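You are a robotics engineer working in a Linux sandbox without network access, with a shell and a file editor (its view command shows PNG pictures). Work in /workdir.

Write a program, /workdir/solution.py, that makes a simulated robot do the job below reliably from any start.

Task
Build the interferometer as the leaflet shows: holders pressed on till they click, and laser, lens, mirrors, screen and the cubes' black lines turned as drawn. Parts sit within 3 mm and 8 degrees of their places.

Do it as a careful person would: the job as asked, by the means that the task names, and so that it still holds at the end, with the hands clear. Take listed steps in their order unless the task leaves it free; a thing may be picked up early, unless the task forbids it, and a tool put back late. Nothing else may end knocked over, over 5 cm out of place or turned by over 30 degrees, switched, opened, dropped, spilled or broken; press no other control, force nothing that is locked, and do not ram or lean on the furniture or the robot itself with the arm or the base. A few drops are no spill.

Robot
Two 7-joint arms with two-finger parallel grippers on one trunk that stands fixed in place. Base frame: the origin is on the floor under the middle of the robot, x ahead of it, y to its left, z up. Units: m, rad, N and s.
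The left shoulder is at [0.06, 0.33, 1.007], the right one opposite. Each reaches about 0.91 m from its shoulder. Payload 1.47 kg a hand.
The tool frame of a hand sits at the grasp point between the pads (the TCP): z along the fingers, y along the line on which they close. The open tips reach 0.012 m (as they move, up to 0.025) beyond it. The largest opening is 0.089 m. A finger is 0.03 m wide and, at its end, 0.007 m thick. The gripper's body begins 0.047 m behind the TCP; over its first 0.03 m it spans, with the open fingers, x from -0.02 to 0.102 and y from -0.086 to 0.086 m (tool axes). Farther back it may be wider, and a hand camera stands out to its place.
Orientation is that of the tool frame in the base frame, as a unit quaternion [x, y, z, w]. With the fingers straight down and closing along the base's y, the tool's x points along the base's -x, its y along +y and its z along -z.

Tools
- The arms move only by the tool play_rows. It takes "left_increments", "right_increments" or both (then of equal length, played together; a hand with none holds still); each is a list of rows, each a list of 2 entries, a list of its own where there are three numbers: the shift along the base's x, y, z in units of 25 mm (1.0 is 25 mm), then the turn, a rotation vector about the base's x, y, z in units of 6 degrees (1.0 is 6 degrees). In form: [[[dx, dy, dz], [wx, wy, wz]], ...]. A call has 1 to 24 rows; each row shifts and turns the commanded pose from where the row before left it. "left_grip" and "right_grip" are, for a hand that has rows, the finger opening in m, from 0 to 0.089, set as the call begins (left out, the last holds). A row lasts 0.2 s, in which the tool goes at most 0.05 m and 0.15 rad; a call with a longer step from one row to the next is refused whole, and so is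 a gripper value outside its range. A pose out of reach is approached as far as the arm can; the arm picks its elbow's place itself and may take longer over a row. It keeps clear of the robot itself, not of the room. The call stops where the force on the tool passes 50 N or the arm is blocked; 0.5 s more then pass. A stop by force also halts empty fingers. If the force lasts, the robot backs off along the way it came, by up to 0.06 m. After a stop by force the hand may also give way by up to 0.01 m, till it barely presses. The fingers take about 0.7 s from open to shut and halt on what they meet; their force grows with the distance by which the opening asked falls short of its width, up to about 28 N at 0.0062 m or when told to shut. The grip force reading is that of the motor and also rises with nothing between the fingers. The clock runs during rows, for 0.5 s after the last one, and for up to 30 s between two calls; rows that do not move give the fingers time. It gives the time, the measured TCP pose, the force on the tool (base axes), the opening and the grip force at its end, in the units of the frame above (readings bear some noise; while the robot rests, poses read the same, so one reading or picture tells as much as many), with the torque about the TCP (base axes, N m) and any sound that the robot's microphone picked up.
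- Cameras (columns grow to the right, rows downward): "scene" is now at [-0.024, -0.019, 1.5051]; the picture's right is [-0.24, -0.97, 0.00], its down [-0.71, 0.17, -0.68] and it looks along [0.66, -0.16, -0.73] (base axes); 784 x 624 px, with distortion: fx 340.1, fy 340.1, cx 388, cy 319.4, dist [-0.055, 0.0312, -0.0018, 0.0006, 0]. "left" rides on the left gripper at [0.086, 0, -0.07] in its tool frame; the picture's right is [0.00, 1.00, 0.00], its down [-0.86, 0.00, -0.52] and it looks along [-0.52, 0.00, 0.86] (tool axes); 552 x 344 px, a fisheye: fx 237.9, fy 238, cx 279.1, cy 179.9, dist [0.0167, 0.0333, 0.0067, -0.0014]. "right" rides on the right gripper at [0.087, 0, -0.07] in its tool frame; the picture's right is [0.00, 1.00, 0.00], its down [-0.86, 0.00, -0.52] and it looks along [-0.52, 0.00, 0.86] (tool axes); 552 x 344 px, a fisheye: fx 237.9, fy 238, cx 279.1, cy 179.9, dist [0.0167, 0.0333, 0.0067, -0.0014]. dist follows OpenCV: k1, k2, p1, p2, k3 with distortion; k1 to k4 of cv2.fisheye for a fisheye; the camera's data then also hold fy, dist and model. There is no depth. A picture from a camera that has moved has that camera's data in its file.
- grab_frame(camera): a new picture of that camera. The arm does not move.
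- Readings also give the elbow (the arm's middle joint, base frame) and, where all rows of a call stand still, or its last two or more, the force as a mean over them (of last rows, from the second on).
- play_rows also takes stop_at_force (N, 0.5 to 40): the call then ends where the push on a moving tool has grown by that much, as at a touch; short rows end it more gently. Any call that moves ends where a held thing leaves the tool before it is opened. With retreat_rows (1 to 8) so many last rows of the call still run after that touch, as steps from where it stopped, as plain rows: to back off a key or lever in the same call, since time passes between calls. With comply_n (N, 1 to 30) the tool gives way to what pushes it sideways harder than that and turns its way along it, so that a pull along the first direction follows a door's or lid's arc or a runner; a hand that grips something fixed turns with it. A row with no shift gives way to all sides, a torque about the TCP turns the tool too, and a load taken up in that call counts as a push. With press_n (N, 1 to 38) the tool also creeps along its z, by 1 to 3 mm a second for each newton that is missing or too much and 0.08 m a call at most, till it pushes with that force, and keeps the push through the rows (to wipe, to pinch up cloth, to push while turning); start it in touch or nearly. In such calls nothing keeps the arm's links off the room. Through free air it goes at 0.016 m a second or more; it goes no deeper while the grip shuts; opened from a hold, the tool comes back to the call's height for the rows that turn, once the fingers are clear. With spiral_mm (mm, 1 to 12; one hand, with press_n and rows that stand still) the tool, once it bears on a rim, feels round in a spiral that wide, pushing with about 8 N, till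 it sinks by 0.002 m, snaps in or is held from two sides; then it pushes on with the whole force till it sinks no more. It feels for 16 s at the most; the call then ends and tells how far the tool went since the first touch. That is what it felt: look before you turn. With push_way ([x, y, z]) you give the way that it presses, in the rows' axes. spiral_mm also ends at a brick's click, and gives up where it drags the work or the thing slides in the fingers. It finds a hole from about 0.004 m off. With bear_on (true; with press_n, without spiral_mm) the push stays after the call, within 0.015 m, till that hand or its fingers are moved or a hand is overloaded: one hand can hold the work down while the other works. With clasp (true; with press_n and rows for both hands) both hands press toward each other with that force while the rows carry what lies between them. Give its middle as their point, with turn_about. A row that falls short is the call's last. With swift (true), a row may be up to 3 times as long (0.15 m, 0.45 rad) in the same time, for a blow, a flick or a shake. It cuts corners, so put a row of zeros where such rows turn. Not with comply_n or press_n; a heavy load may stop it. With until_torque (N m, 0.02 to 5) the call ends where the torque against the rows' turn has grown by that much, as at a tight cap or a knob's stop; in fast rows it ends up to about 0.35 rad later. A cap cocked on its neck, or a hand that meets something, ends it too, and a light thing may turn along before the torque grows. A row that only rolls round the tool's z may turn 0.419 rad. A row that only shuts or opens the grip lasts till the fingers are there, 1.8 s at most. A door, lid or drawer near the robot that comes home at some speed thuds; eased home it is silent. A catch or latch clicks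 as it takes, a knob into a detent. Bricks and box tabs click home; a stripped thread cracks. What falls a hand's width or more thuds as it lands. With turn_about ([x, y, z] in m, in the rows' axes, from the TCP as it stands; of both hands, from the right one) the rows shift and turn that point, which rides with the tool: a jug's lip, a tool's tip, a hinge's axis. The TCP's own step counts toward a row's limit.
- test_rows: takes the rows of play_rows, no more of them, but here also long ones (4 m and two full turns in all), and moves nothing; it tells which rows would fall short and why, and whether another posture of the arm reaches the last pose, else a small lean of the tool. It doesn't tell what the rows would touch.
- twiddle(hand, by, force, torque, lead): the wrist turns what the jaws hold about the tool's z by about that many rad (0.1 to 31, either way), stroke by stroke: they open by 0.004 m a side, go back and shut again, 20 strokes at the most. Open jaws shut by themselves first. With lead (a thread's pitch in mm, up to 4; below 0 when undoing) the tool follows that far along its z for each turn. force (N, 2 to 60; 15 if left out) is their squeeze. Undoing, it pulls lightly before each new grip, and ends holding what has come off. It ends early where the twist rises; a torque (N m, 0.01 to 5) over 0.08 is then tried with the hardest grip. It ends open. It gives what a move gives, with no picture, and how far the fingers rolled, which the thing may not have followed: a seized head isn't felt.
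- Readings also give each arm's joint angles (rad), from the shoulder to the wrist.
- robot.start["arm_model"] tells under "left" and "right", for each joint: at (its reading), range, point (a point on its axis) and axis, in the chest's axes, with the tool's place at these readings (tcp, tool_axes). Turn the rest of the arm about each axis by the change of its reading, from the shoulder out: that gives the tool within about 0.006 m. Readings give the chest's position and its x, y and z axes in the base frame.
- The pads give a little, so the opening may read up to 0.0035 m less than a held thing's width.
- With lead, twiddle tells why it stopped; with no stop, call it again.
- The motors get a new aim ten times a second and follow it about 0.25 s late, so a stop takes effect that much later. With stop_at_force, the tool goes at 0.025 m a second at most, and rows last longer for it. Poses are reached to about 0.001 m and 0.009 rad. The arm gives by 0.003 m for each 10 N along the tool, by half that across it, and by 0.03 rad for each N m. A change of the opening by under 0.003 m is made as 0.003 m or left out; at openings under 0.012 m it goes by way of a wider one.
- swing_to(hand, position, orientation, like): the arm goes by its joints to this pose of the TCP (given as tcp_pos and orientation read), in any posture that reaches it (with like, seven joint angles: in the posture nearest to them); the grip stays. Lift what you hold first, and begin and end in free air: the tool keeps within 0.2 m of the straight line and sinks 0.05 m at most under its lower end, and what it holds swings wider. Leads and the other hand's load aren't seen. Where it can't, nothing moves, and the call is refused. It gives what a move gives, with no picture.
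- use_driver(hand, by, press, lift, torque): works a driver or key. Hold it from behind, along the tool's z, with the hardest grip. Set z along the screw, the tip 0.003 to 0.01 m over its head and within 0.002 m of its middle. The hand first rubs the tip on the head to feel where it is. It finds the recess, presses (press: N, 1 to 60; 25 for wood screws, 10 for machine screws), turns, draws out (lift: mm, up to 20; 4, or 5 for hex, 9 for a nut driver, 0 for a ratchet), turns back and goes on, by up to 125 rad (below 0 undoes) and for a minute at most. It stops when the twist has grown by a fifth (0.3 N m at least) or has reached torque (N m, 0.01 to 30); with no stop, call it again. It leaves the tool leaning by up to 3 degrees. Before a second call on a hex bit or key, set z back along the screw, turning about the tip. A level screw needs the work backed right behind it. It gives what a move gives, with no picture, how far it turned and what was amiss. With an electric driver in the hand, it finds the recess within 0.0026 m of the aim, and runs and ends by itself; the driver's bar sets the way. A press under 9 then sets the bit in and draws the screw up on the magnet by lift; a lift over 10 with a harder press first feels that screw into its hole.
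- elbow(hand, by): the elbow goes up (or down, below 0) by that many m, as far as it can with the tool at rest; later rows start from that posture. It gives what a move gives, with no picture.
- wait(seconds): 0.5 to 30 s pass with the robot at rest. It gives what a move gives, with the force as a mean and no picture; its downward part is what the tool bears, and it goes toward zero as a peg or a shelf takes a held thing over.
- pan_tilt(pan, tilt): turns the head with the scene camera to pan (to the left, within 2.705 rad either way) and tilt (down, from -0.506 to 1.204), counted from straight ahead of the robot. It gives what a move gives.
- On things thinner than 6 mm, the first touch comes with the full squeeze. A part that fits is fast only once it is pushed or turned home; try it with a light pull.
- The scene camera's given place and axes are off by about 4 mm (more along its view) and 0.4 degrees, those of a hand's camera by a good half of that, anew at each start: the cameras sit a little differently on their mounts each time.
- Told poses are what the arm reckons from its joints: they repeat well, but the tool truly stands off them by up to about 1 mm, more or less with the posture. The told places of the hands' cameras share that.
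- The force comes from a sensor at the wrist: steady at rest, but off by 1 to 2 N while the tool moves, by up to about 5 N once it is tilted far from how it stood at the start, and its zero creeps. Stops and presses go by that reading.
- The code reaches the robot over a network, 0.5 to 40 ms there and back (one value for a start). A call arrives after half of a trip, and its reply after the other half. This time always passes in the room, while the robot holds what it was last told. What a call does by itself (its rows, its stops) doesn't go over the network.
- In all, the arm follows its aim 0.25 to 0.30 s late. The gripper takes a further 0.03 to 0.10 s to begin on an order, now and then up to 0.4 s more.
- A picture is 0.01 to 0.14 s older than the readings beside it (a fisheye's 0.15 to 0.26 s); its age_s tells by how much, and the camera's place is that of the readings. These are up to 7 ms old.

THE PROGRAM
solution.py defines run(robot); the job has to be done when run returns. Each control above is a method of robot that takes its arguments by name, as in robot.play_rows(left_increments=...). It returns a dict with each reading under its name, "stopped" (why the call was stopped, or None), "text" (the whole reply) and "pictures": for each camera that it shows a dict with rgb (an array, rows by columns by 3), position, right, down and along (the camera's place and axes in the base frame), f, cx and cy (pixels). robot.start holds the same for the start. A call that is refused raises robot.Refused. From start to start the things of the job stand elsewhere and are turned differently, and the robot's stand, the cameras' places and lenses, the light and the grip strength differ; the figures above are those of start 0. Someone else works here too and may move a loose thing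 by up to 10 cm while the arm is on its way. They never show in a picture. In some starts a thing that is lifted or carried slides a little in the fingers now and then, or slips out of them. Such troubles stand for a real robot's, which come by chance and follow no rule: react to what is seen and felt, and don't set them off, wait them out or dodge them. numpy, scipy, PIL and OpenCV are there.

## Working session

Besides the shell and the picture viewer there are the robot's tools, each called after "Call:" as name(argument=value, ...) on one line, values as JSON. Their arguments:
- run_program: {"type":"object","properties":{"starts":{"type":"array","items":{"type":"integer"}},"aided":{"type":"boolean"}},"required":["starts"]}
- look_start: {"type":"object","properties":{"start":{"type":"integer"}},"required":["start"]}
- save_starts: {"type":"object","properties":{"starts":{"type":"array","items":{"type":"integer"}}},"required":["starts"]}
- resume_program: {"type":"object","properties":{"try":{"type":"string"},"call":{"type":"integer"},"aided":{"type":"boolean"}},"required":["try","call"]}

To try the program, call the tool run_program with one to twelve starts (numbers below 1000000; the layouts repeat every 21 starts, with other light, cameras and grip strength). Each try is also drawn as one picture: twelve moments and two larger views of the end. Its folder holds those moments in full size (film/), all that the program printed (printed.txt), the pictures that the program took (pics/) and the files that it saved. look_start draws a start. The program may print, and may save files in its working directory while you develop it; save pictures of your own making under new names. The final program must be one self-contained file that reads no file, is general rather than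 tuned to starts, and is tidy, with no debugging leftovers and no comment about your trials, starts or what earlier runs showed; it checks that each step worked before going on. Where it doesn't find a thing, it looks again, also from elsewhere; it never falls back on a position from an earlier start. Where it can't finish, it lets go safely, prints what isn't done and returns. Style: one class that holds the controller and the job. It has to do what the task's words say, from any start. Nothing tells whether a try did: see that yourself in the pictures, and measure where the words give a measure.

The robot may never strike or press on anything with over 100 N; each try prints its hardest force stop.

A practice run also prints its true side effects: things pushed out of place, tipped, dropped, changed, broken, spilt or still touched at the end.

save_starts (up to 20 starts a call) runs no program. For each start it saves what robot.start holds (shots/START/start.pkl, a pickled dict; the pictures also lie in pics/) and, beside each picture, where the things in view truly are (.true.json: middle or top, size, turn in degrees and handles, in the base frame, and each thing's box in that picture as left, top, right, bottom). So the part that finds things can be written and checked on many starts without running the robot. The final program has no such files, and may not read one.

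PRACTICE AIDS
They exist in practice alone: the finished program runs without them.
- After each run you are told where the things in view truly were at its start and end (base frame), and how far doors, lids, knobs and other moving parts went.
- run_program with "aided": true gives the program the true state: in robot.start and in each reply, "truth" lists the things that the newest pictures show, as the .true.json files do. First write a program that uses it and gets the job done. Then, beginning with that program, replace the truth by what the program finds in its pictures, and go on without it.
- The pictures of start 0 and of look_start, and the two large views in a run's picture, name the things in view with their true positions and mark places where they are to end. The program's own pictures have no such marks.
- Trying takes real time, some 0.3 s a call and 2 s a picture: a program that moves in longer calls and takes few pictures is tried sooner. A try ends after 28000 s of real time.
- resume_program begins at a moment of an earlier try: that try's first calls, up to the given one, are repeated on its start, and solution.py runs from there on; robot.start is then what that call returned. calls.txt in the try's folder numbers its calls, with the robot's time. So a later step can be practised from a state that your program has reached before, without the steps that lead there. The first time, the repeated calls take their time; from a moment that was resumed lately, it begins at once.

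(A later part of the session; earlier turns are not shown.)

```bash
cd /workdir && ls && ls dev && cat mk.sh && wc -l dev/p*.py dev/tail.py && cat dev/p1.py
```

```text
base.py
cal0.py
cal5.npy
crop.py
data
dev
dims.py
leaf.py
mk.sh
mont.py
pics
runs
sharp.py
sheet.py
shots
solution.py
start0
survey.py
v
vis0.py
brief.py
colours.py
core.py
ds.py
ed.py
h_drop.py
old
old012
p1.py
p2.py
p2b.py
p3.py
rp.py
t1.py
t10.py
t11.py
t12.py
t13.py
t14.py
t15.py
t16.py
t17.py
t18.py
t19.py
t2.py
t20.py
t21.py
t22.py
t23.py
t3.py
t30.py
t31.py
t32.py
t33.py
t34.py
t35.py
t36.py
t4.py
t5.py
t6.py
t7.py
t8.py
t9.py
tail.py
cd /workdir; cat dev/p1.py dev/p2.py dev/p2b.py dev/p3.py > dev/core.py
if [ "$1" = dev ]; then cat dev/core.py dev/tail.py $2 > solution.py; fi
if [ "$1" = final ]; then cp dev/core.py solution.py; fi
  633 dev/p1.py
  210 dev/p2.py
   81 dev/p2b.py
  688 dev/p3.py
   75 dev/tail.py
 1687 total
"""Builds the Mach-Zehnder interferometer of the leaflet with the right arm and its hand camera.

Poses are 4 x 4 matrices in the base frame. A part's own frame has its origin in the middle of
its foot, z up and x along its longer side. The board's frame lies in the middle of its top,
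with x along the long side toward the screen's end and y toward the label.
"""
from types import SimpleNamespace as Record

import cv2
import numpy as np
from scipy.ndimage import maximum_filter
from scipy.optimize import least_squares
from scipy.spatial import ConvexHull, KDTree
from scipy.spatial.transform import Rotation

MM = 1e-3
DEG = np.pi / 180
X, Y, Z = np.eye(3)


# ---------------------------------------------------------------- poses

def pose_of(place=(0, 0, 0), turn=(0, 0, 0)):
    """The pose at a place, turned by a rotation vector."""
    pose = np.eye(4)
    pose[:3, :3] = cv2.Rodrigues(np.array(turn, float))[0]
    pose[:3, 3] = place
    return pose


def upright(place, yaw):
    return pose_of(place, yaw * Z)


def shifted(pose, by):
    return pose_of(by) @ pose


def turned(pose, about, turn):
    """The pose after a turn about a point, given as a rotation vector."""
    return pose_of(about, turn) @ shifted(pose, -about)


def inverse(pose):
    return np.linalg.inv(pose)


def put(pose, points):
    return points @ pose[:3, :3].T + pose[:3, 3]


def turn_of(pose):
    return Rotation.from_matrix(pose[:3, :3]).as_rotvec()


def yaw_of(pose):
    return np.arctan2(pose[1, 0] - pose[0, 1], pose[0, 0] + pose[1, 1])


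def heading_of(hand):
    return np.arctan2(hand[0, 1], -hand[1, 1])


def wrap(angle, period=2 * np.pi):
    return (angle + period / 2) % period - period / 2


def norm(vectors):
    return np.linalg.norm(vectors, axis=-1)


def unit(vectors):
    return vectors / (norm(vectors)[..., None] + 1e-12)


def lattice(xs, ys=None):
    """The points of a level grid, as rows."""
    return np.array([(x, y, 0.0) for x in xs for y in (xs if ys is None else ys)])


def spread_out(places, gap):
    """The places, without those that are within a gap of an earlier one."""
    kept = []
    while len(places):
        kept.append(places[0])
        places = places[norm(places - places[0]) > gap]
    return kept


def is_near(one, other, angle=6 * DEG):
    change = inverse(one) @ other
    return norm(change[:3, 3]) < 4 * MM and norm(turn_of(change)) < angle


def is_standing(pose):
    return pose[2, 2] > np.cos(12 * DEG)


def hand_pose(place, heading, lean=0.0):
    """Fingers down, the camera's side toward `heading`, the tips swung that way by `lean`."""
    return upright(place, heading) @ pose_of(turn=-lean * Y) @ np.diag([1.0, -1, -1, 1])


# ---------------------------------------------------------------- shapes, in mm

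# Lower and upper bounds of log(red / green), log(blue / green) and log(brightness),
# each counted from the table's own colour.
COLOURS = {
    'bench': ((-0.08, -0.12, -1), (0.08, 0.12, 0.5)),
    'black': ((-0.05, -0.30, -9), (0.60, 0.30, -0.45)),
    'dark': ((0.16, -0.25, -9), (0.55, 0.25, -0.25)),
    'metal': ((0.20, -0.30, -1.3), (0.55, 0.15, 9)),
    'white': ((0.20, -0.20, -0.5), (0.45, 0.22, 9)),
    'mirror': ((-9, -0.45, -9), (0.62, 9, 9)),
    'glass': ((0.07, -0.08, -1.3), (0.28, 0.20, 9)),
    'blue': ((-9, 0.33, -9), (0.32, 9, 9)),
    'green': ((-9, -9, -9), (0.0, -0.25, 9)),
    'red': ((0.88, -0.8, -9), (9, 0.2, 9)),
    'orange': ((0.58, -9, -9), (1.2, -0.30, 9)),
    'brass': ((0.40, -9, -9), (0.90, -0.40, 9)),
}
BENCH_COLOUR, WHITE = np.ravel(COLOURS['bench']), np.ravel(COLOURS['white'])
FACETS = 20


def prism(colour, outline, low, high, axis=2):
    """A convex solid: its bounding planes, points on its edges and spots on its faces.

    An edge point holds place, run, the normals of both faces and whether these only stand
    for one round face. A spot holds place, normal, area and the bounds of its colour.
    """
    def point(flat, level):
        return np.roll([*flat, level], axis + 1)

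    def run(a, b, one, other, soft=False):
        count = int(np.clip(norm(b - a) / 3, 1, 8))
        piece = (b - a) / count * MM
        return [[*(a * MM + (i + 0.5) * piece), *piece, *one, *other, soft] for i in range(count)]

    corners = np.array(outline, float)
    sides = np.roll(corners, -1, 0) - corners
    normals = [point(n, 0) for n in unit(sides[:, ::-1] * [1, -1])]
    up, middle, is_round = point((0, 0), 1), corners.mean(0), len(corners) > 4
    planes, edges, spots = [[*up, high * MM], [*-up, -low * MM]], [], []
    for i, (a, side, normal) in enumerate(zip(corners, sides, normals)):
        planes.append([*normal, normal @ point(a, 0) * MM])
        edges += run(point(a, low), point(a, high), normal, normals[i - 1], is_round)
        wedge = norm(side) * (normal @ point(a - middle, 0)) / 2
        for level, out, inward in ((low, -up, 0.3), (high, up, 0.7)):
            edges += run(point(a, level), point(a + side, level), normal, out)
            for along in (0.5,) if is_round else (0.25, 0.75):
                rim, share = a + along * side, 1 if is_round else 0.5
                spots.append([*point(rim, low + inward * (high - low)) * MM, *normal,
                              share * norm(side) * (high - low) / 2])
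                spots.append([*point(middle + 0.65 * (rim - middle), level) * MM, *out,
                              share * wedge])
    bounds = np.tile(np.ravel(COLOURS[colour]), (len(spots), 1))
    return Record(planes=np.resize(planes, (FACETS + 2, 4)), edges=np.array(edges),
                  spots=np.c_[spots, bounds],
                  corners=[point(a, level) * MM for a in corners for level in (low, high)])


def box(colour, x, y, z):
    return prism(colour, [(x[0], y[0]), (x[1], y[0]), (x[1], y[1]), (x[0], y[1])], *z)


def slab(colour, length, depth, z):
    return box(colour, (-length / 2, length / 2), (-depth / 2, depth / 2), z)


def rod(colour, radius, span, axis=2, middle=(0, 0)):
    angles = (np.arange(FACETS) + 0.5) * 2 * np.pi / FACETS
    return prism(colour, middle + radius * np.c_[np.cos(angles), np.sin(angles)], *span, axis)


def shape(solids):
    edges = np.vstack([solid.edges for solid in solids])
    return Record(edges=edges, spots=np.vstack([solid.spots for solid in solids]),
                  corners=np.vstack([solid.corners for solid in solids]),
                  planes=np.array([solid.planes for solid in solids]), height=edges[:, 2].max())


def resting_poses(points, downs):
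    """The poses in which a body lies on a floor, with each of some directions roughly down."""
    planes, poses = ConvexHull(points).equations, []
    gaps = -planes @ [0, 0, 0.55 * points[:, 2].max(), 1]
    for down in downs:
        *normal, offset = planes[np.argmax(planes[:, :3] @ down / gaps)]
        poses.append(pose_of(-offset * Z, Rotation.align_vectors(-Z, normal)[0].as_rotvec()))
    return poses


def kind(name, solids, ways, grips, contact, tips, sides, seat=None, sink=0):
    """One kind of part.

    ways: how many turns about z look alike (0: round). grips: (heading of the hand in degrees,
    width) for each way to take it upright. contact: the point to have between the pads then. tips:
    the lowest that the fingers may reach. sides: what may point down once it has fallen over. seat:
    the height at which it bears the next part. sink: how deep it goes into what bears it.
    The first solid is its body, by whose colour it is found. Its handles are all the places where
    it can be pinched: poses with y along the closing line, each with the width there.
    """
    model, body = shape(solids), solids[0].edges[:, 2]
    middle = np.array([contact[0] * MM, 0, (body.min() + body.max()) / 2])
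    grips = [(heading * DEG, width * MM) for heading, width in grips]
    handles = [(upright(middle, heading), width) for heading, width in grips]
    if model.height < 0.07:
        handles += [(pose_of(model.height / 2 * Z, way * DEG * X), model.height) for way in (90, -90)]
    if any(solid is SHAFT for solid in solids):
        handles += [(upright(0.03 * Z, way * DEG), 12.6 * MM) for way in range(0, 360, 30)]
    return Record(
        name=name, **vars(model), ways=ways, colour=solids[0].spots[0, 7:], grips=grips,
        handles=handles, contact=np.array(contact) * MM, middle=middle, tips=tips * MM,
        seat=seat and seat * MM, sink=sink * MM, rests=resting_poses(model.corners, [-Z, *sides]))


def by_ends(width):
    return [(90, width), (270, width)]


def by_sides(width):
    return [(0, width), (180, width)]


SHAFT = rod('metal', 6.3, (0, 48))
HOLDER = kind(
    'holder', [rod('black', 12.5, (3, 43)), rod('metal', 15.5, (0, 4.5)),
               rod('metal', 9.6, (42, 43.15)), rod('black', 6.3, (42, 43.3))],
    0, [(heading, 25) for heading in range(0, 360, 15)], (0, 0, 25), 7, [X, Z], seat=12, sink=7.5)
LENS = kind(
    'lens post', [rod('dark', 16.75, (-6, 6), 1, (64, 0)), SHAFT,
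                  rod('glass', 11, (-6.15, 6.15), 1, (64, 0))],
    2, by_ends(33.5), (0, 0, 64), 48, [Y, -Y, X], sink=31)
CRADLE = kind(
    'laser cradle', [slab('dark', 58, 26, (46, 57)), SHAFT],
    2, by_ends(58) + by_sides(26), (0, 0, 51), 36, [Y, -Y, X, Z], seat=50.5, sink=31)
CLIP = kind(
    'screen clip', [slab('green', 58, 13, (46, 60.5)), SHAFT],
    2, by_ends(58), (0, 0, 53), 36, [Y, -Y, Z], seat=50.5, sink=31)
MOUNT = kind(
    'kinematic mount', [slab('dark', 40, 16, (46, 59)), box('dark', (-15, 15), (8, 15), (46, 76)),
                        rod('brass', 5.3, (18.5, 25), 1, (70, -9)),
                        rod('brass', 5.3, (18.5, 25), 1, (53, 9)), SHAFT],
    1, by_ends(40), (0, 0, 52), 36, [Y, -Y, X, -X], seat=50.5, sink=31)
STAGE = kind(
    'cube table', [slab('blue', 33, 33, (46, 56)), SHAFT],
    4, by_ends(33) + by_sides(33), (0, 0, 51), 36, [Y, -Y, X, -X, Z], seat=50.5, sink=31)
CUBE = kind(
    'beam splitter cube',
    [slab('glass', 24.6, 24.6, (0, 25)),
     prism('dark', [(-10.7, -12.3), (12.3, 10.7), (10.7, 12.3), (-12.3, -10.7)], 24, 25.15)],
    2, by_ends(25) + by_sides(25), (0, 0, 17), 8.5, [Y, -Y, X, -X, Z], sink=5.5)
LASER = kind(
    'laser', [slab('red', 50, 18, (0, 25)), rod('brass', 6, (24, 34.5), 0, (0, 13.5)),
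              prism('brass', [(-8, -6), (16, 0), (-8, 6)], 24, 25.15)],
    1, by_sides(18) + by_ends(59.5), (4.75, 0, 17), 9, [Y, -Y, -X, Z], sink=6.5)
SCREEN = kind(
    'screen', [slab('white', 50, 5, (0, 50))], 2, by_ends(50), (0, 0, 32), 15, [Y, -Y], sink=10)
MIRROR = kind(
    'mirror slide', [slab('orange', 32, 8, (0, 36)), rod('mirror', 12.5, (-4.15, -3), 1, (18, 0))],
    1, by_ends(32), (0, -7, 24), 12, [Y, -Y, X, -X], sink=8.5)

# The racks' places, each with its piece of the plate, in the frame of the part that stands there.
POST_SOCKET = shape([slab('white', 30, 82, (-5, 0)), rod('white', 12.5, (0, 23))])
SLIDE_SOCKET = shape([slab('white', 56, 66, (-5, 0)), slab('white', 39, 15, (0, 8.5))])
SCREEN_SOCKET = shape([slab('white', 56, 66, (-5, 0)), slab('white', 58, 12, (0, 11))])

# The leaflet: the studs on the board, and step by step what goes on which, with its turn.
STUDS = {
    'screen': (112.5, 75), 'second cube': (112.5, 0), 'far mirror': (37.5, 0),
    'near mirror': (112.5, -75), 'first cube': (37.5, -75), 'lens': (-37.5, -75),
    'laser': (-112.5, -75),
}
STEPS = [Record(kind=model, stud=stud, turn=turn * DEG) for model, stud, turn in [
    *[(HOLDER, stud, 0) for stud in STUDS],
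    (LENS, 'lens', 90), (CRADLE, 'laser', 0), (CLIP, 'screen', 0),
    (STAGE, 'second cube', 0), (STAGE, 'first cube', 0),
    (MOUNT, 'far mirror', 45), (MOUNT, 'near mirror', -135),
    (CUBE, 'second cube', 0), (CUBE, 'first cube', 0), (LASER, 'laser', 0), (SCREEN, 'screen', 0),
    (MIRROR, 'far mirror', 45), (MIRROR, 'near mirror', -135),
]]
KINDS = [STAGE, CLIP, LASER, MIRROR, CUBE, CRADLE, MOUNT, HOLDER, LENS, SCREEN]
POSTS = [LENS, CRADLE, CLIP, STAGE, MOUNT]
RACKED = POSTS + [SCREEN, MIRROR]
RACK_FLOOR = 5 * MM

BOARD_SIZE = np.array([300, 229]) * MM
BOARD_THICKNESS = 17.3 * MM
BENCH_HEIGHT = 0.74
BEAMS = [('laser', 'near mirror'), ('near mirror', 'screen'), ('first cube', 'far mirror'),
         ('far mirror', 'second cube')]
BEAM_POINTS = np.array([(*point, 0) for start, end in BEAMS
                        for point in np.linspace(STUDS[start], STUDS[end], 25)]) * MM
GRID = lattice(np.arange(-162.5, 163, 25) * MM, np.arange(-125, 126, 25) * MM)
DOTS = GRID[(np.abs(GRID[:, :2]) < BOARD_SIZE / 2).all(1)]
NO_DOTS = GRID[(np.abs(GRID[:, :2]) > BOARD_SIZE / 2).any(1)]


# ---------------------------------------------------------------- the hand

CAMERA = np.array([87, 0, -70]) * MM
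BODY_BOXES = np.array([[(-22, -56, -77), (22, 56, -47)], [(-42, -60, -170), (42, 60, -77)],
                       [(68, -18, -100), (104, 18, -60)], [(42, -9, -130), (80, 9, -85)],
                       [(-45, -45, -290), (45, 45, -170)]]) * MM


def tip_length(opening):
    """How far the fingers reach past the TCP."""
    return np.interp(opening / MM, [20, 33, 58, 75, 89], [25, 24.5, 21, 16.5, 12]) * MM


def finger_boxes(opening):
    """The fingers, from their tips up, as boxes (lowest corner, highest corner) in the tool frame."""
    gap, tip, boxes = opening / 2 / MM, tip_length(opening) / MM, []
    for start, end, thick in ((0, 13, 10), (13, 26, 13), (26, 40, 17), (40, 50, 28), (50, 60, 39),
                              (60, 95, 50)):
        boxes.append([(-15, gap, tip - end), (15, gap + thick, tip - start)])
        boxes.append([(-15, -gap - thick, tip - end), (15, -gap, tip - start)])
    return np.array(boxes) * MM


def corners_of(boxes):
    """The corners of a box or of several, as rows."""
    return boxes[..., list(np.ndindex(2, 2, 2)), [0, 1, 2]].reshape(-1, 3)


def hand_boxes(opening):
    return np.vstack([finger_boxes(opening), BODY_BOXES])


def moved_planes(pose, planes):
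    normals = planes[..., :3] @ pose[:3, :3].T
    return np.dstack([normals, planes[..., 3] + normals @ pose[:3, 3]])


# ---------------------------------------------------------------- pictures

LIKE = 0.27  # the least likeness at which a part counts as seen


def make_view(picture, hand, opening, mount_error):
    """A hand camera picture, made ready for measuring."""
    told = pose_of(picture['position'])
    told[:3, :3] = Rotation.from_matrix(
        np.c_[picture['right'], picture['down'], picture['along']]).as_matrix()
    image = cv2.GaussianBlur(picture['rgb'].astype(np.float32), (0, 0), 0.7)
    pixels = image[::2, ::2].reshape(-1, 3)
    red, green, blue = pixels.T
    bench = pixels[(green > 1.15 * red) & (green < 1.6 * red) & (blue > 0.68 * green)
                   & (blue < 1.1 * green) & (green > 30)]
    bench = np.percentile(bench if len(bench) > 200 else pixels, 60, axis=0)
    logs = np.log((image + 6) / (bench + 6)).astype(np.float32)
    soft = np.log(image + 20)
    gx, gy = (cv2.Sobel(soft, cv2.CV_32F, i, 1 - i) / 8 for i in (1, 0))
    grain = np.dstack([(gx * gx - gy * gy).sum(2), (2 * gx * gy).sum(2)])
    grain /= maximum_filter((gx * gx + gy * gy).sum(2), 3)[..., None] + 0.05 ** 2
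    boxes = finger_boxes(opening)
    view = Record(
        told=told, pose=told @ mount_error, hand=hand, image=image, grain=grain,
        tint=np.dstack([logs[..., 0] - logs[..., 1], logs[..., 2] - logs[..., 1], logs.mean(2)]),
        focal=np.array([picture['f'], picture['fy']]), bend=picture['dist'],
        centre=np.array([picture['cx'], picture['cy']]),
        fingers=moved_planes(hand, np.array(
            [np.c_[np.r_[np.eye(3), -np.eye(3)], np.r_[high, -low]] for low, high in boxes])))
    rows, columns = np.indices(image.shape[:2])
    view.open = np.float32(in_frame(view, np.dstack([columns, rows])))
    for corners in boxes:
        pixels = project(view, put(hand, corners_of(corners)))
        cv2.fillConvexPoly(view.open, cv2.convexHull(np.int32(pixels)), 0)
    return view


def project(view, points):
    local = (points - view.pose[:3, 3]) @ view.pose[:3, :3]
    radius = norm(local[..., :2]) + 1e-12
    angle = np.arctan2(radius, local[..., 2])
    angle = angle * np.polyval([*view.bend[::-1], 1], angle * angle)
    return local[..., :2] * (angle / radius)[..., None] * view.focal + view.centre


def in_frame(view, pixels):
    """Within the picture, the fisheye's circle, and above the strip that the hand covers."""
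    height, width = view.image.shape[:2]
    return ((pixels > 3).all(-1) & (pixels[..., 0] < width - 4) & (pixels[..., 1] < 0.92 * height)
            & (norm(pixels - view.centre) < 0.49 * width))


def sample(image, pixels):
    flat = pixels.reshape(len(pixels), -1, 2).astype(np.float32)
    values = cv2.remap(image, flat, None, cv2.INTER_LINEAR)
    return values.reshape(pixels.shape[:-1] + image.shape[2:])


def has_colour(tint, bounds):
    bounds, inside = np.float32(bounds), 0.5
    for i, softness in enumerate((0.08, 0.1, 0.3)):
        margin = np.minimum(tint[..., i] - bounds[..., i], bounds[..., i + 3] - tint[..., i])
        inside = np.minimum(inside, margin / softness)
    return np.maximum(inside + 0.5, 0)


def hidden(points, eye, blinds):
    """Which points are hidden from the eye by groups of convex solids, given by their planes."""
    result = np.zeros(len(points), bool)
    for planes in blinds:
        normals = planes[..., :3].transpose(1, 0, 2)
        depth = normals @ points.T
        rate = (normals @ eye)[..., None] - depth + 1e-12
        reach = (planes[..., 3].T[..., None] - 0.05 * MM - depth) / rate
        result |= (np.where(rate < 0, reach, 0).max(0) < np.where(rate > 0, reach, 1).min(0)).any(0)
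    return result


def aimed(view, things, place, level=0.0):
    """The view, knowing what may hide a place: fingers, things, and all that is below a level."""
    eye = view.pose[:3, 3]
    sight = eye + np.linspace(0, 1, 20)[:, None] * (place - eye)
    blinds = [moved_planes(thing.pose, thing.kind.planes) for thing in things
              if norm(sight - middle_of(thing)).min() < 0.065]
    return Record(**vars(view), blinds=[view.fingers, np.array([[[0, 0, 1, level]]])] + blinds)


def middle_of(thing):
    return put(thing.pose, thing.kind.height / 2 * Z)


def showing(model, pose, view):
    """The edge points and spots that an aimed view shows of a part, and their share of all."""
    eye = put(inverse(pose), view.pose[:3, 3])
    edges, spots = model.edges, model.spots.copy()
    one, other = (((eye - edges[:, :3]) * edges[:, i:i + 3]).sum(1) > 0 for i in (6, 9))
    edges = edges[np.where(edges[:, 12] > 0, one != other, one | other)]
    spots[:, 6] *= (unit(eye - spots[:, :3]) * spots[:, 3:6]).sum(1)
    rows = np.vstack([edges, spots[spots[:, 6] > 0]])
    is_edge = np.arange(len(rows)) < len(edges)
    facing, points = ~hidden(rows[:, :3], eye, [model.planes]), put(pose, rows[:, :3])
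    shown = (facing & in_frame(view, project(view, points))
             & ~hidden(points, view.pose[:3, 3], view.blinds))
    return rows[shown & is_edge], rows[shown & ~is_edge], shown[facing & is_edge].mean()


def outline(view, pose, edges):
    """Edge points as pixels, the edges' normals there, and weights for their length."""
    pixels = project(view, put(pose, edges[:, :3]))
    run = project(view, put(pose, edges[:, :3] + edges[:, 3:6])) - pixels
    return pixels, unit(run)[:, ::-1] * [-1, 1], np.minimum(norm(run) / 4, 1)


def likeness(model, pose, views, shifts=np.zeros((1, 3))):
    """How well edges and colours agree with a part at a pose, for each of some small shifts.

    It runs from 0 to nearly 1, and is 0 where too little of the part would show.
    """
    def swept(rows):
        points = put(pose, rows[:, :3])
        pixels = project(view, points)
        slopes = (project(view, points[:, None] + MM * np.eye(3)) - pixels[:, None]) / MM
        return pixels[:, None] + shifts @ slopes

    scores = []
    for view in views:
        edges, spots, share = showing(model, pose, view)
        if share < 0.25 or len(spots) < 3:
            continue
        _, normals, lengths = outline(view, pose, edges)
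        (nx, ny), grain, areas = normals.T, sample(view.grain, swept(edges)), np.sqrt(spots[:, 6])
        edge = lengths * (nx * nx - ny * ny) @ grain[..., 0] + lengths * 2 * nx * ny @ grain[..., 1]
        colour = areas @ has_colour(sample(view.tint, swept(spots)), spots[:, None, 7:])
        scores.append(np.sqrt(np.maximum(edge, 0) / lengths.sum()) * colour / areas.sum())
    return np.mean(scores, 0) if scores else np.zeros(len(shifts))


def best_match(model, poses, views, reach, axes=np.array([X, Y])):
    """The score and pose of the best match among the poses, each shifted by up to `reach`."""
    step = norm(put(poses[0], model.contact) - views[0].pose[:3, 3]) / 170
    ticks = np.arange(-np.ceil(reach / step), np.ceil(reach / step) + 1) * step
    shifts = np.stack(np.meshgrid(*[ticks] * len(axes)), -1).reshape(-1, len(axes)) @ axes
    scores = np.array([likeness(model, pose, views, shifts) for pose in poses])
    i, j = np.unravel_index(scores.argmax(), scores.shape)
    return scores[i, j], shifted(poses[i], shifts[j])


def find_edges(view, pixels, normals, reach):
    """The offset of the nearest clear edge along each normal, and a weight for it."""
    offsets = np.arange(-reach - 0.75, reach + 0.8, 0.25)
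    values = sample(view.image, pixels[:, None] + offsets[:, None] * normals[:, None])
    slope, offsets = norm(values[:, 4:] - values[:, :-4]), offsets[3:-3]
    before, here, after = slope[:, :-2], slope[:, 1:-1], slope[:, 2:]
    peaks = (here > before) & (here >= after)
    index = (peaks * np.sqrt(here) * np.exp(-(offsets / reach) ** 2)).argmax(1)
    at = np.arange(len(index)), index
    a, b, c = before[at], here[at], after[at]
    fine = np.clip(0.125 * (a - c) / np.minimum(a - 2 * b + c, -1e-6), -0.25, 0.25)
    return offsets[index] + fine, peaks[at] * np.minimum(b / (4 + 0.08 * values.mean((1, 2))), 1)


def fit_part(model, pose, views, spread, axes=np.eye(3), expected=None):
    """Draws a part's pose onto the edges in some views.

    spread tells by how many mm and degrees, along and about the axes (columns) through the part's
    contact point, it may differ from the expected pose.
    """
    expected = pose if expected is None else expected
    pivot = pose_of(put(expected, model.contact))
    pivot[:3, :3] = axes
    scale = np.array(spread) * np.repeat([MM, DEG], 3)

    def posed(change):
        return pivot @ pose_of(*np.split(change * scale, 2)) @ inverse(pivot) @ expected

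    start = inverse(pivot) @ pose @ inverse(expected) @ pivot
    change = np.r_[start[:3, 3], turn_of(start)] / scale
    for reach in (3, 2.5, 2, 2, 1.5, 1.5):
        rows = [np.zeros((1, 8))]
        for view in views:
            edges = showing(model, posed(change), view)[0]
            if len(edges) < 12:
                continue
            pixels, normals, lengths = outline(view, posed(change), edges)
            offsets, clarity = find_edges(view, pixels, normals, reach)
            moved = project(view, np.array([put(posed(change + nudge), edges[:, :3])
                                            for nudge in 0.01 * np.eye(6)]))
            rows.append(np.c_[((moved - pixels) * normals).sum(2).T / 0.01, offsets,
                              clarity * lengths])
        rows = np.vstack(rows)
        slopes, offsets, weights, step = rows[:, :6], rows[:, 6], rows[:, 7], np.zeros(6)
        for _ in range(4):
            trust = weights / (1 + ((offsets - slopes @ step) / (0.4 * reach)) ** 2) / 0.8 ** 2
            step = np.linalg.solve(slopes.T * trust @ slopes + np.eye(6),
                                   slopes.T @ (trust * offsets) - change)
        change = change + step
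    return posed(change)


# ---------------------------------------------------------------- the board

def search_board(view, level, yaws):
    """A rough pose of the board, from its pale plate and its red beams seen from above."""
    cell, half = 4 * MM, 52
    xs, ys = np.arange(0.25, 1.15, cell), np.arange(-0.9, 0.45, cell)
    pixels = project(view, np.stack(np.broadcast_arrays(xs[:, None], ys, level), -1))
    tint = sample(view.tint, pixels) * in_frame(view, pixels)[..., None]
    plate = has_colour(tint, WHITE)
    beams = np.clip(tint[..., 0] - 0.42, 0, 0.2) * 5 * (cv2.blur(plate, (7, 7)) > 0.4)
    seen = cv2.GaussianBlur(np.dstack([plate, beams]).astype(np.float32), (0, 0), 1)
    best = -1, None
    for yaw in yaws:
        def cells(points):
            flat = put(upright((0, 0, 0), yaw), np.c_[points, np.zeros(len(points))])
            return np.int32((flat[:, 1::-1] / cell + half) * 16)

        sketch = np.zeros((2, 2 * half + 1, 2 * half + 1), np.float32)
        corners = np.array([(-1, -1), (1, -1), (1, 1), (-1, 1)]) * BOARD_SIZE / 2
        cv2.fillConvexPoly(sketch[0], cells(corners), 1, shift=4)
        for ends in BEAMS:
            cv2.polylines(sketch[1], [cells(np.array([STUDS[e] for e in ends]) * MM)], False, 3,
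                          shift=4)
        scores = cv2.matchTemplate(seen, np.dstack(sketch), cv2.TM_CCOEFF_NORMED)
        i, j = np.unravel_index(scores.argmax(), scores.shape)
        if scores[i, j] > best[0]:
            best = scores[i, j], upright((xs[i + half], ys[j + half], level), yaw)
    return best[1]


def find_dots(view, board, reach, dots=DOTS):
    """Those dots of the board's grid that show clean, and their pixels."""
    patch = lattice(np.arange(-9, 9.1, 0.6) * MM)
    radius, grey = norm(patch), view.image.mean(2)
    ring = (radius > 4.6 * MM) & (radius < 7 * MM)
    places = dots.copy()
    for limit in (reach, 5 * MM, 4.4 * MM):
        values = sample(grey, project(view, put(board, places[:, None] + patch)))
        ground = np.median(values[:, ring], axis=1) + 1e-3
        ink = np.clip(0.9 - values / ground[:, None], 0, 1) * (radius < limit)
        places += ink @ patch / (ink.sum(1)[:, None] + 1e-6)
    pixels = project(view, put(board, places))
    clean = ((values[:, ring].std(1) < 0.065 * ground) & (ink.max(1) > 0.12) & (ground > 30)
             & in_frame(view, pixels))
    return dots[clean], pixels[clean]


def is_off_by_rows(view, board):
    """Whether the board's rim or its red beams show that a pose is off by whole rows of dots."""
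    pixels = project(view, put(board, DOTS))
    bare = has_colour(sample(view.tint, pixels), BENCH_COLOUR) * sample(view.open, pixels)
    dots, pixels = find_dots(view, board, 5 * MM, NO_DOTS)
    if (bare > 0.5).sum() > 4 or (norm(project(view, put(board, dots)) - pixels) < 1).sum() > 2:
        return True
    shifts = lattice(np.arange(-4, 5) * 25 * MM)[:, None, None]
    across = np.array([0, 1, -1])[:, None] * (X - Y) * 6 * MM
    pixels = project(view, put(board, shifts + BEAM_POINTS[:, None] + across))
    red = sample(view.tint, pixels)[..., 0]
    line = np.clip((red[..., 0] - red[..., 1:].max(2)) / 0.2, 0, 1) * (red.min(2) > 0.2)
    scores = (line * sample(view.open, pixels).min(2)).sum(1)
    return scores.max() > 1.2 * scores[len(scores) // 2] + 16


def fit_board(view, board, reaches=(7 * MM, 5 * MM)):
    """The board's pose in a view from a near guess, or None where its marks don't bear that out."""
    scale = np.array([8 * MM, 8 * MM, 3 * MM, 0.4 * DEG, 0.4 * DEG, 3 * DEG])
    for reach in reaches:
        dots, pixels = find_dots(view, board, reach)
        if len(dots) < 10:
            return None

        def misfit(change):
            trial = board @ pose_of(*np.split(change * scale, 2))
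            return np.r_[(project(view, put(trial, dots)) - pixels).ravel() / 0.15, change]

        fit = least_squares(misfit, np.zeros(6), loss='soft_l1')
        board = board @ pose_of(*np.split(fit.x * scale, 2))
    close = norm(project(view, put(board, dots)) - pixels) < 0.6
    return None if close.sum() < max(10, 0.7 * len(dots)) or is_off_by_rows(view, board) else board


def fit_mount(views, board, felt_height=None):
    """The hand camera's true offset from its told place, and the board's pose, from views of it."""
    def unpack(guess):
        return (pose_of(guess[:3] * MM, guess[3:6] * DEG),
                board @ upright(guess[6:9] * MM, guess[9] * DEG))

    def misfit(guess):
        error, level_board = unpack(guess)
        terms = [guess[:3] / 2.5, guess[3:6] / 0.25]
        if felt_height is not None:
            terms.append([(level_board[2, 3] - felt_height) / (0.3 * MM)])
        for view in views:
            gap = inverse(view.told @ error) @ level_board @ inverse(view.board) @ view.pose
            far = max(1, (view.pose[2, 3] - board[2, 3]) / 0.25) ** 2
            terms += [gap[:3, 3] / (0.5 * MM * far), turn_of(gap) / (0.1 * DEG * far)]
        return np.concatenate(terms)

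    return unpack(least_squares(misfit, np.zeros(10)).x)
```

```bash
cd /workdir && cat dev/p2.py
```

```text
# ---------------------------------------------------------------- things on the table

# How many mm and degrees a part may be off, along and about x, y and z.
RESTING, SEATED, LEANING = (6, 6, 0.5, 0.3, 0.3, 8), (0.7, 0.7, 3, 0.5, 0.5, 8), (4, 4, 4, 5, 5, 5)
QUARTER_TURNS = Rotation.create_group('O').as_rotvec()
WORKSPACE = np.stack(np.broadcast_arrays(
    np.arange(0.38, 1.06, 3 * MM)[:, None], np.arange(-0.85, 0.35, 3 * MM), 0.0), -1)


def colour_map(views, bounds, level):
    """How well the views agree on a colour, over the workspace at a level."""
    points = WORKSPACE + level * Z
    total, count = np.zeros((2,) + points.shape[:-1])
    for view in views:
        pixels = project(view, points)
        clear = sample(view.open, pixels)
        total += clear * has_colour(sample(view.tint, pixels), bounds)
        count += clear
    return total / np.maximum(count, min(len(views), 2))


def large_patches(mask):
    """The places of the workspace that lie in large connected patches of a mask."""
    _, labels, stats, _ = cv2.connectedComponentsWithStats(np.uint8(mask))
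    return np.float32(WORKSPACE[(labels > 0) & (stats[labels, cv2.CC_STAT_AREA] > 600)][:, :2])


def bench_outline(views, level):
    top = colour_map(views, BENCH_COLOUR, level)
    return cv2.convexHull(large_patches(cv2.blur(top, (3, 3)) > 0.5))


def leaflet_points(views, board, level):
    """Points on the leaflet, which leans back from the long white edge behind the board."""
    behind = put(inverse(board), WORKSPACE)[..., 1] > BOARD_SIZE[1] / 2 + 0.03
    paper = large_patches(behind & (colour_map(views, WHITE, level) > 0.4))
    if not len(paper):
        return np.zeros((0, 3))
    corners = cv2.approxPolyDP(cv2.convexHull(paper), 0.008, True)[:, 0]
    sides, back = np.roll(corners, -1, 0) - corners, board[:3, 1]
    front = np.argmax(np.abs(sides @ board[:2, 0]) - 2 * (corners + sides / 2) @ back[:2])
    edge = corners[front] + np.linspace(-0.03, 1.03, 50)[:, None] * sides[front]
    rise = np.arange(0, 0.3, 0.01)[:, None, None] * (Z + 0.25 * back)
    return (np.c_[edge, np.full(len(edge), level)] + rise).reshape(-1, 3)


def colour_peaks(views, bounds, level):
    """Places on a level where a patch of a colour shows, the clearest first."""
    match = cv2.GaussianBlur(colour_map(views, bounds, level), (0, 0), 1.3)
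    peaks = match > np.maximum(0.3, 0.6 * maximum_filter(match, 7))
    return spread_out(WORKSPACE[peaks][np.argsort(-match[peaks])] + level * Z, 0.018)


def colour_clouds(views, bounds, floor):
    """The places over a floor that lie amid a patch of a colour in all views, the clearest first."""
    levels = floor + np.arange(4, 110, 8) * MM
    match = np.array([cv2.GaussianBlur(colour_map(views, bounds, z), (0, 0), 3) for z in levels])
    amid = match > np.maximum(0.15, 0.88 * maximum_filter(match.max(0), 11))
    return (WORKSPACE + levels[:, None, None, None] * Z)[amid][np.argsort(-match[amid])]


def spun(model, pose, angles):
    """A part's pose, turned about the vertical by each of some angles in degrees."""
    return [turned(pose, put(pose, model.middle), angle * DEG * Z) for angle in angles]


def locate(model, pose, views, things, reach, swing, spread=RESTING):
    """The score and pose of the best match within `reach` and `swing` degrees of a pose."""
    rim = pose[2, 3] + model.sink if model in RACKED and is_standing(pose) else 0.0
    views = [aimed(view, things, put(pose, model.middle), rim) for view in views]
    if abs(pose[2, 2]) > 0.99:
        swing = min(swing, 180 / model.ways) if model.ways else 0
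    poses = spun(model, pose, np.arange(-swing, swing + 1, 10))
    score, pose = best_match(model, poses, views, reach)
    if score < 0.2:
        return score, pose
    pose = best_match(model, spun(model, pose, (-5, -2.5, 0, 2.5, 5)), views, 2 * MM)[1]
    pose = fit_part(model, pose, views, spread)
    return likeness(model, pose, views)[0], pose


def rough_likeness(model, places, turns, views, blur):
    """The likeness for many places of a part's middle and turns of it, whatever may hide it."""
    def mean(which, values, weights):
        return (np.bincount(which, values * weights, len(places))
                / (np.bincount(which, weights, len(places)) + 1e-6))

    def pixels_of(which, points):
        arms = np.einsum('nij,nj->ni', matrices[which], points - model.middle)
        return project(view, places[which] + arms)

    def values_at(image, pixels):
        columns, rows = np.clip(pixels + 0.5, 0, np.array(image.shape[1::-1]) - 1).astype(int).T
        return image[rows, columns]

    edges, spots, matrices, total = model.edges[::3], model.spots[::2], turns.as_matrix(), 0
    for view in views:
        sight = unit(turns.inv().apply(view.pose[:3, 3] - places))
        one, other = sight @ edges[:, 6:9].T > 0, sight @ edges[:, 9:12].T > 0
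        which, shown = np.nonzero(np.where(edges[:, 12] > 0, one != other, one | other))
        pixels = pixels_of(which, edges[shown, :3])
        run = pixels_of(which, edges[shown, :3] + edges[shown, 3:6]) - pixels
        (x, y), grain = unit(run).T, values_at(cv2.GaussianBlur(view.grain, (0, 0), blur), pixels)
        edge = mean(which, (y * y - x * x) * grain[:, 0] - 2 * x * y * grain[:, 1], norm(run))
        areas = sight @ spots[:, 3:6].T * spots[:, 6]
        which, shown = np.nonzero(areas > 0)
        colour = has_colour(values_at(view.tint, pixels_of(which, spots[shown, :3])), spots[shown, 7:])
        total += np.sqrt(np.maximum(edge, 0.01)) * mean(which, colour, np.sqrt(areas[areas > 0]))
    return total


def guess_poses(model, places, floor, views, chance):
    """Likely poses of a part that may lie anyhow over a floor, with its middle near some places.

    Of many guesses, the better ones are varied and compared again, ever more finely.
    """
    def over_floor(places, turns):
        depths = (turns.as_matrix()[:, 2] @ (model.middle - model.corners).T).max(1)
        return np.c_[places[:, :2], np.maximum(places[:, 2], floor + depths - MM)]

    count = 6000
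    rests = Rotation.from_matrix(chance.choice(model.rests, count)[:, :3, :3])
    leans = chance.normal(size=(count, 3)) * chance.choice([0, 10, 30], (count, 1)) * DEG
    spins = chance.uniform(0, 2 * np.pi, (count, 1)) * Z
    turns = Rotation.from_rotvec(spins) * Rotation.from_rotvec(leans) * rests
    places = over_floor(chance.choice(places, count), turns)
    scores = rough_likeness(model, places, turns, views, 4)
    for count, blur in ((240, 3.5), (120, 3), (80, 2.5), (60, 2), (40, 1.5), (30, 1), (20, 0.7)):
        best = np.repeat(np.argsort(-scores)[:count], 24)
        change = chance.normal(size=(len(best), 6)) * blur
        change[::24] = 0
        turns = Rotation.from_rotvec(change[:, 3:] * 2.5 * DEG) * turns[best]
        places = over_floor(places[best] + change[:, :3] * MM, turns)
        scores = rough_likeness(model, places, turns, views, blur)
        best = scores.reshape(count, 24).argmax(1) + 24 * np.arange(count)
        places, turns, scores = places[best], turns[best], scores[best]
    return [pose_of(*guess) @ pose_of(-model.middle) for guess in zip(places, turns.as_rotvec())]


def locate_anyhow(model, places, floor, views, things, chance):
    """The score and pose of the best match near some places, for a part that may lie anyhow."""
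    def flips(pose):
        return [pose @ turned(np.eye(4), model.middle, turn) for turn in QUARTER_TURNS]

    def merit(pose):
        length = sum(outline(view, pose, showing(model, pose, view)[0])[2].sum() for view in sights)
        return likeness(model, pose, sights)[0] * length ** 0.3 * (1 + 0.003 * pose[2, 2])

    def is_possible(pose):
        return put(pose, model.corners)[:, 2].min() > floor - 6 * MM

    sights, guesses = [aimed(view, things, places.mean(0)) for view in views], []
    for _ in range(3):
        guesses += guess_poses(model, places, floor, views, chance)
        pose = max((fit_part(model, guess, sights, LEANING) for guess in guesses), key=merit)
        places, guesses = [put(pose, model.middle)], list(filter(is_possible, flips(pose)))
        if likeness(model, pose, sights)[0] < 0.7 * LIKE:
            break
    pose = max(guesses, key=merit, default=pose)
    return likeness(model, pose, sights)[0], pose


def best_of(matches):
    return max(matches, key=lambda match: match[0], default=(0, None))


def without(view, things):
    """The view, with what it shows of some things counted as covered."""
    view = Record(**{**vars(view), 'open': view.open.copy()})
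    for thing in things:
        pixels = project(view, points_of([thing]))
        cv2.fillConvexPoly(view.open, cv2.convexHull(np.int32(pixels)), 0)
    return view


def search_parts(model, views, floor, things, allowed):
    """What looks like a kind of part standing on a floor at allowed places, the best first."""
    def free(place, others):
        return allowed(place) and all(
            norm((place - other.pose[:3, 3])[:2]) > 0.028 for other in others)

    def hindrance(view):
        around = project(view, peak + 0.025 * np.array([0 * X, X, Y, -X, -Y]))
        return norm(view.pose[:3, 3] - peak) / (sample(view.open, around).mean() ** 2 + 0.01)

    found = []
    for peak in colour_peaks(views, model.colour, floor + model.contact[2]):
        if free(peak, things):
            best = sorted(views, key=hindrance)[:3]
            score, pose = locate(model, upright((*peak[:2], floor), 0), best, things, 0.014, 180)
            found.append(Record(kind=model, pose=pose, score=score, step=None))
    kept = []
    for part in sorted(found, key=lambda part: -part.score):
        if part.score > LIKE and free(part.pose[:3, 3], things + kept):
            kept.append(part)
    return kept


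def points_of(things):
    return np.vstack([np.zeros((0, 3))] + [put(t.pose, t.kind.edges[:, :3]) for t in things])


def settled(part):
    """A part's pose, made quite upright if it stands."""
    if not is_standing(part.pose):
        return part.pose
    contact = part.kind.contact
    return upright(put(part.pose, contact), yaw_of(part.pose)) @ pose_of(-contact)
```

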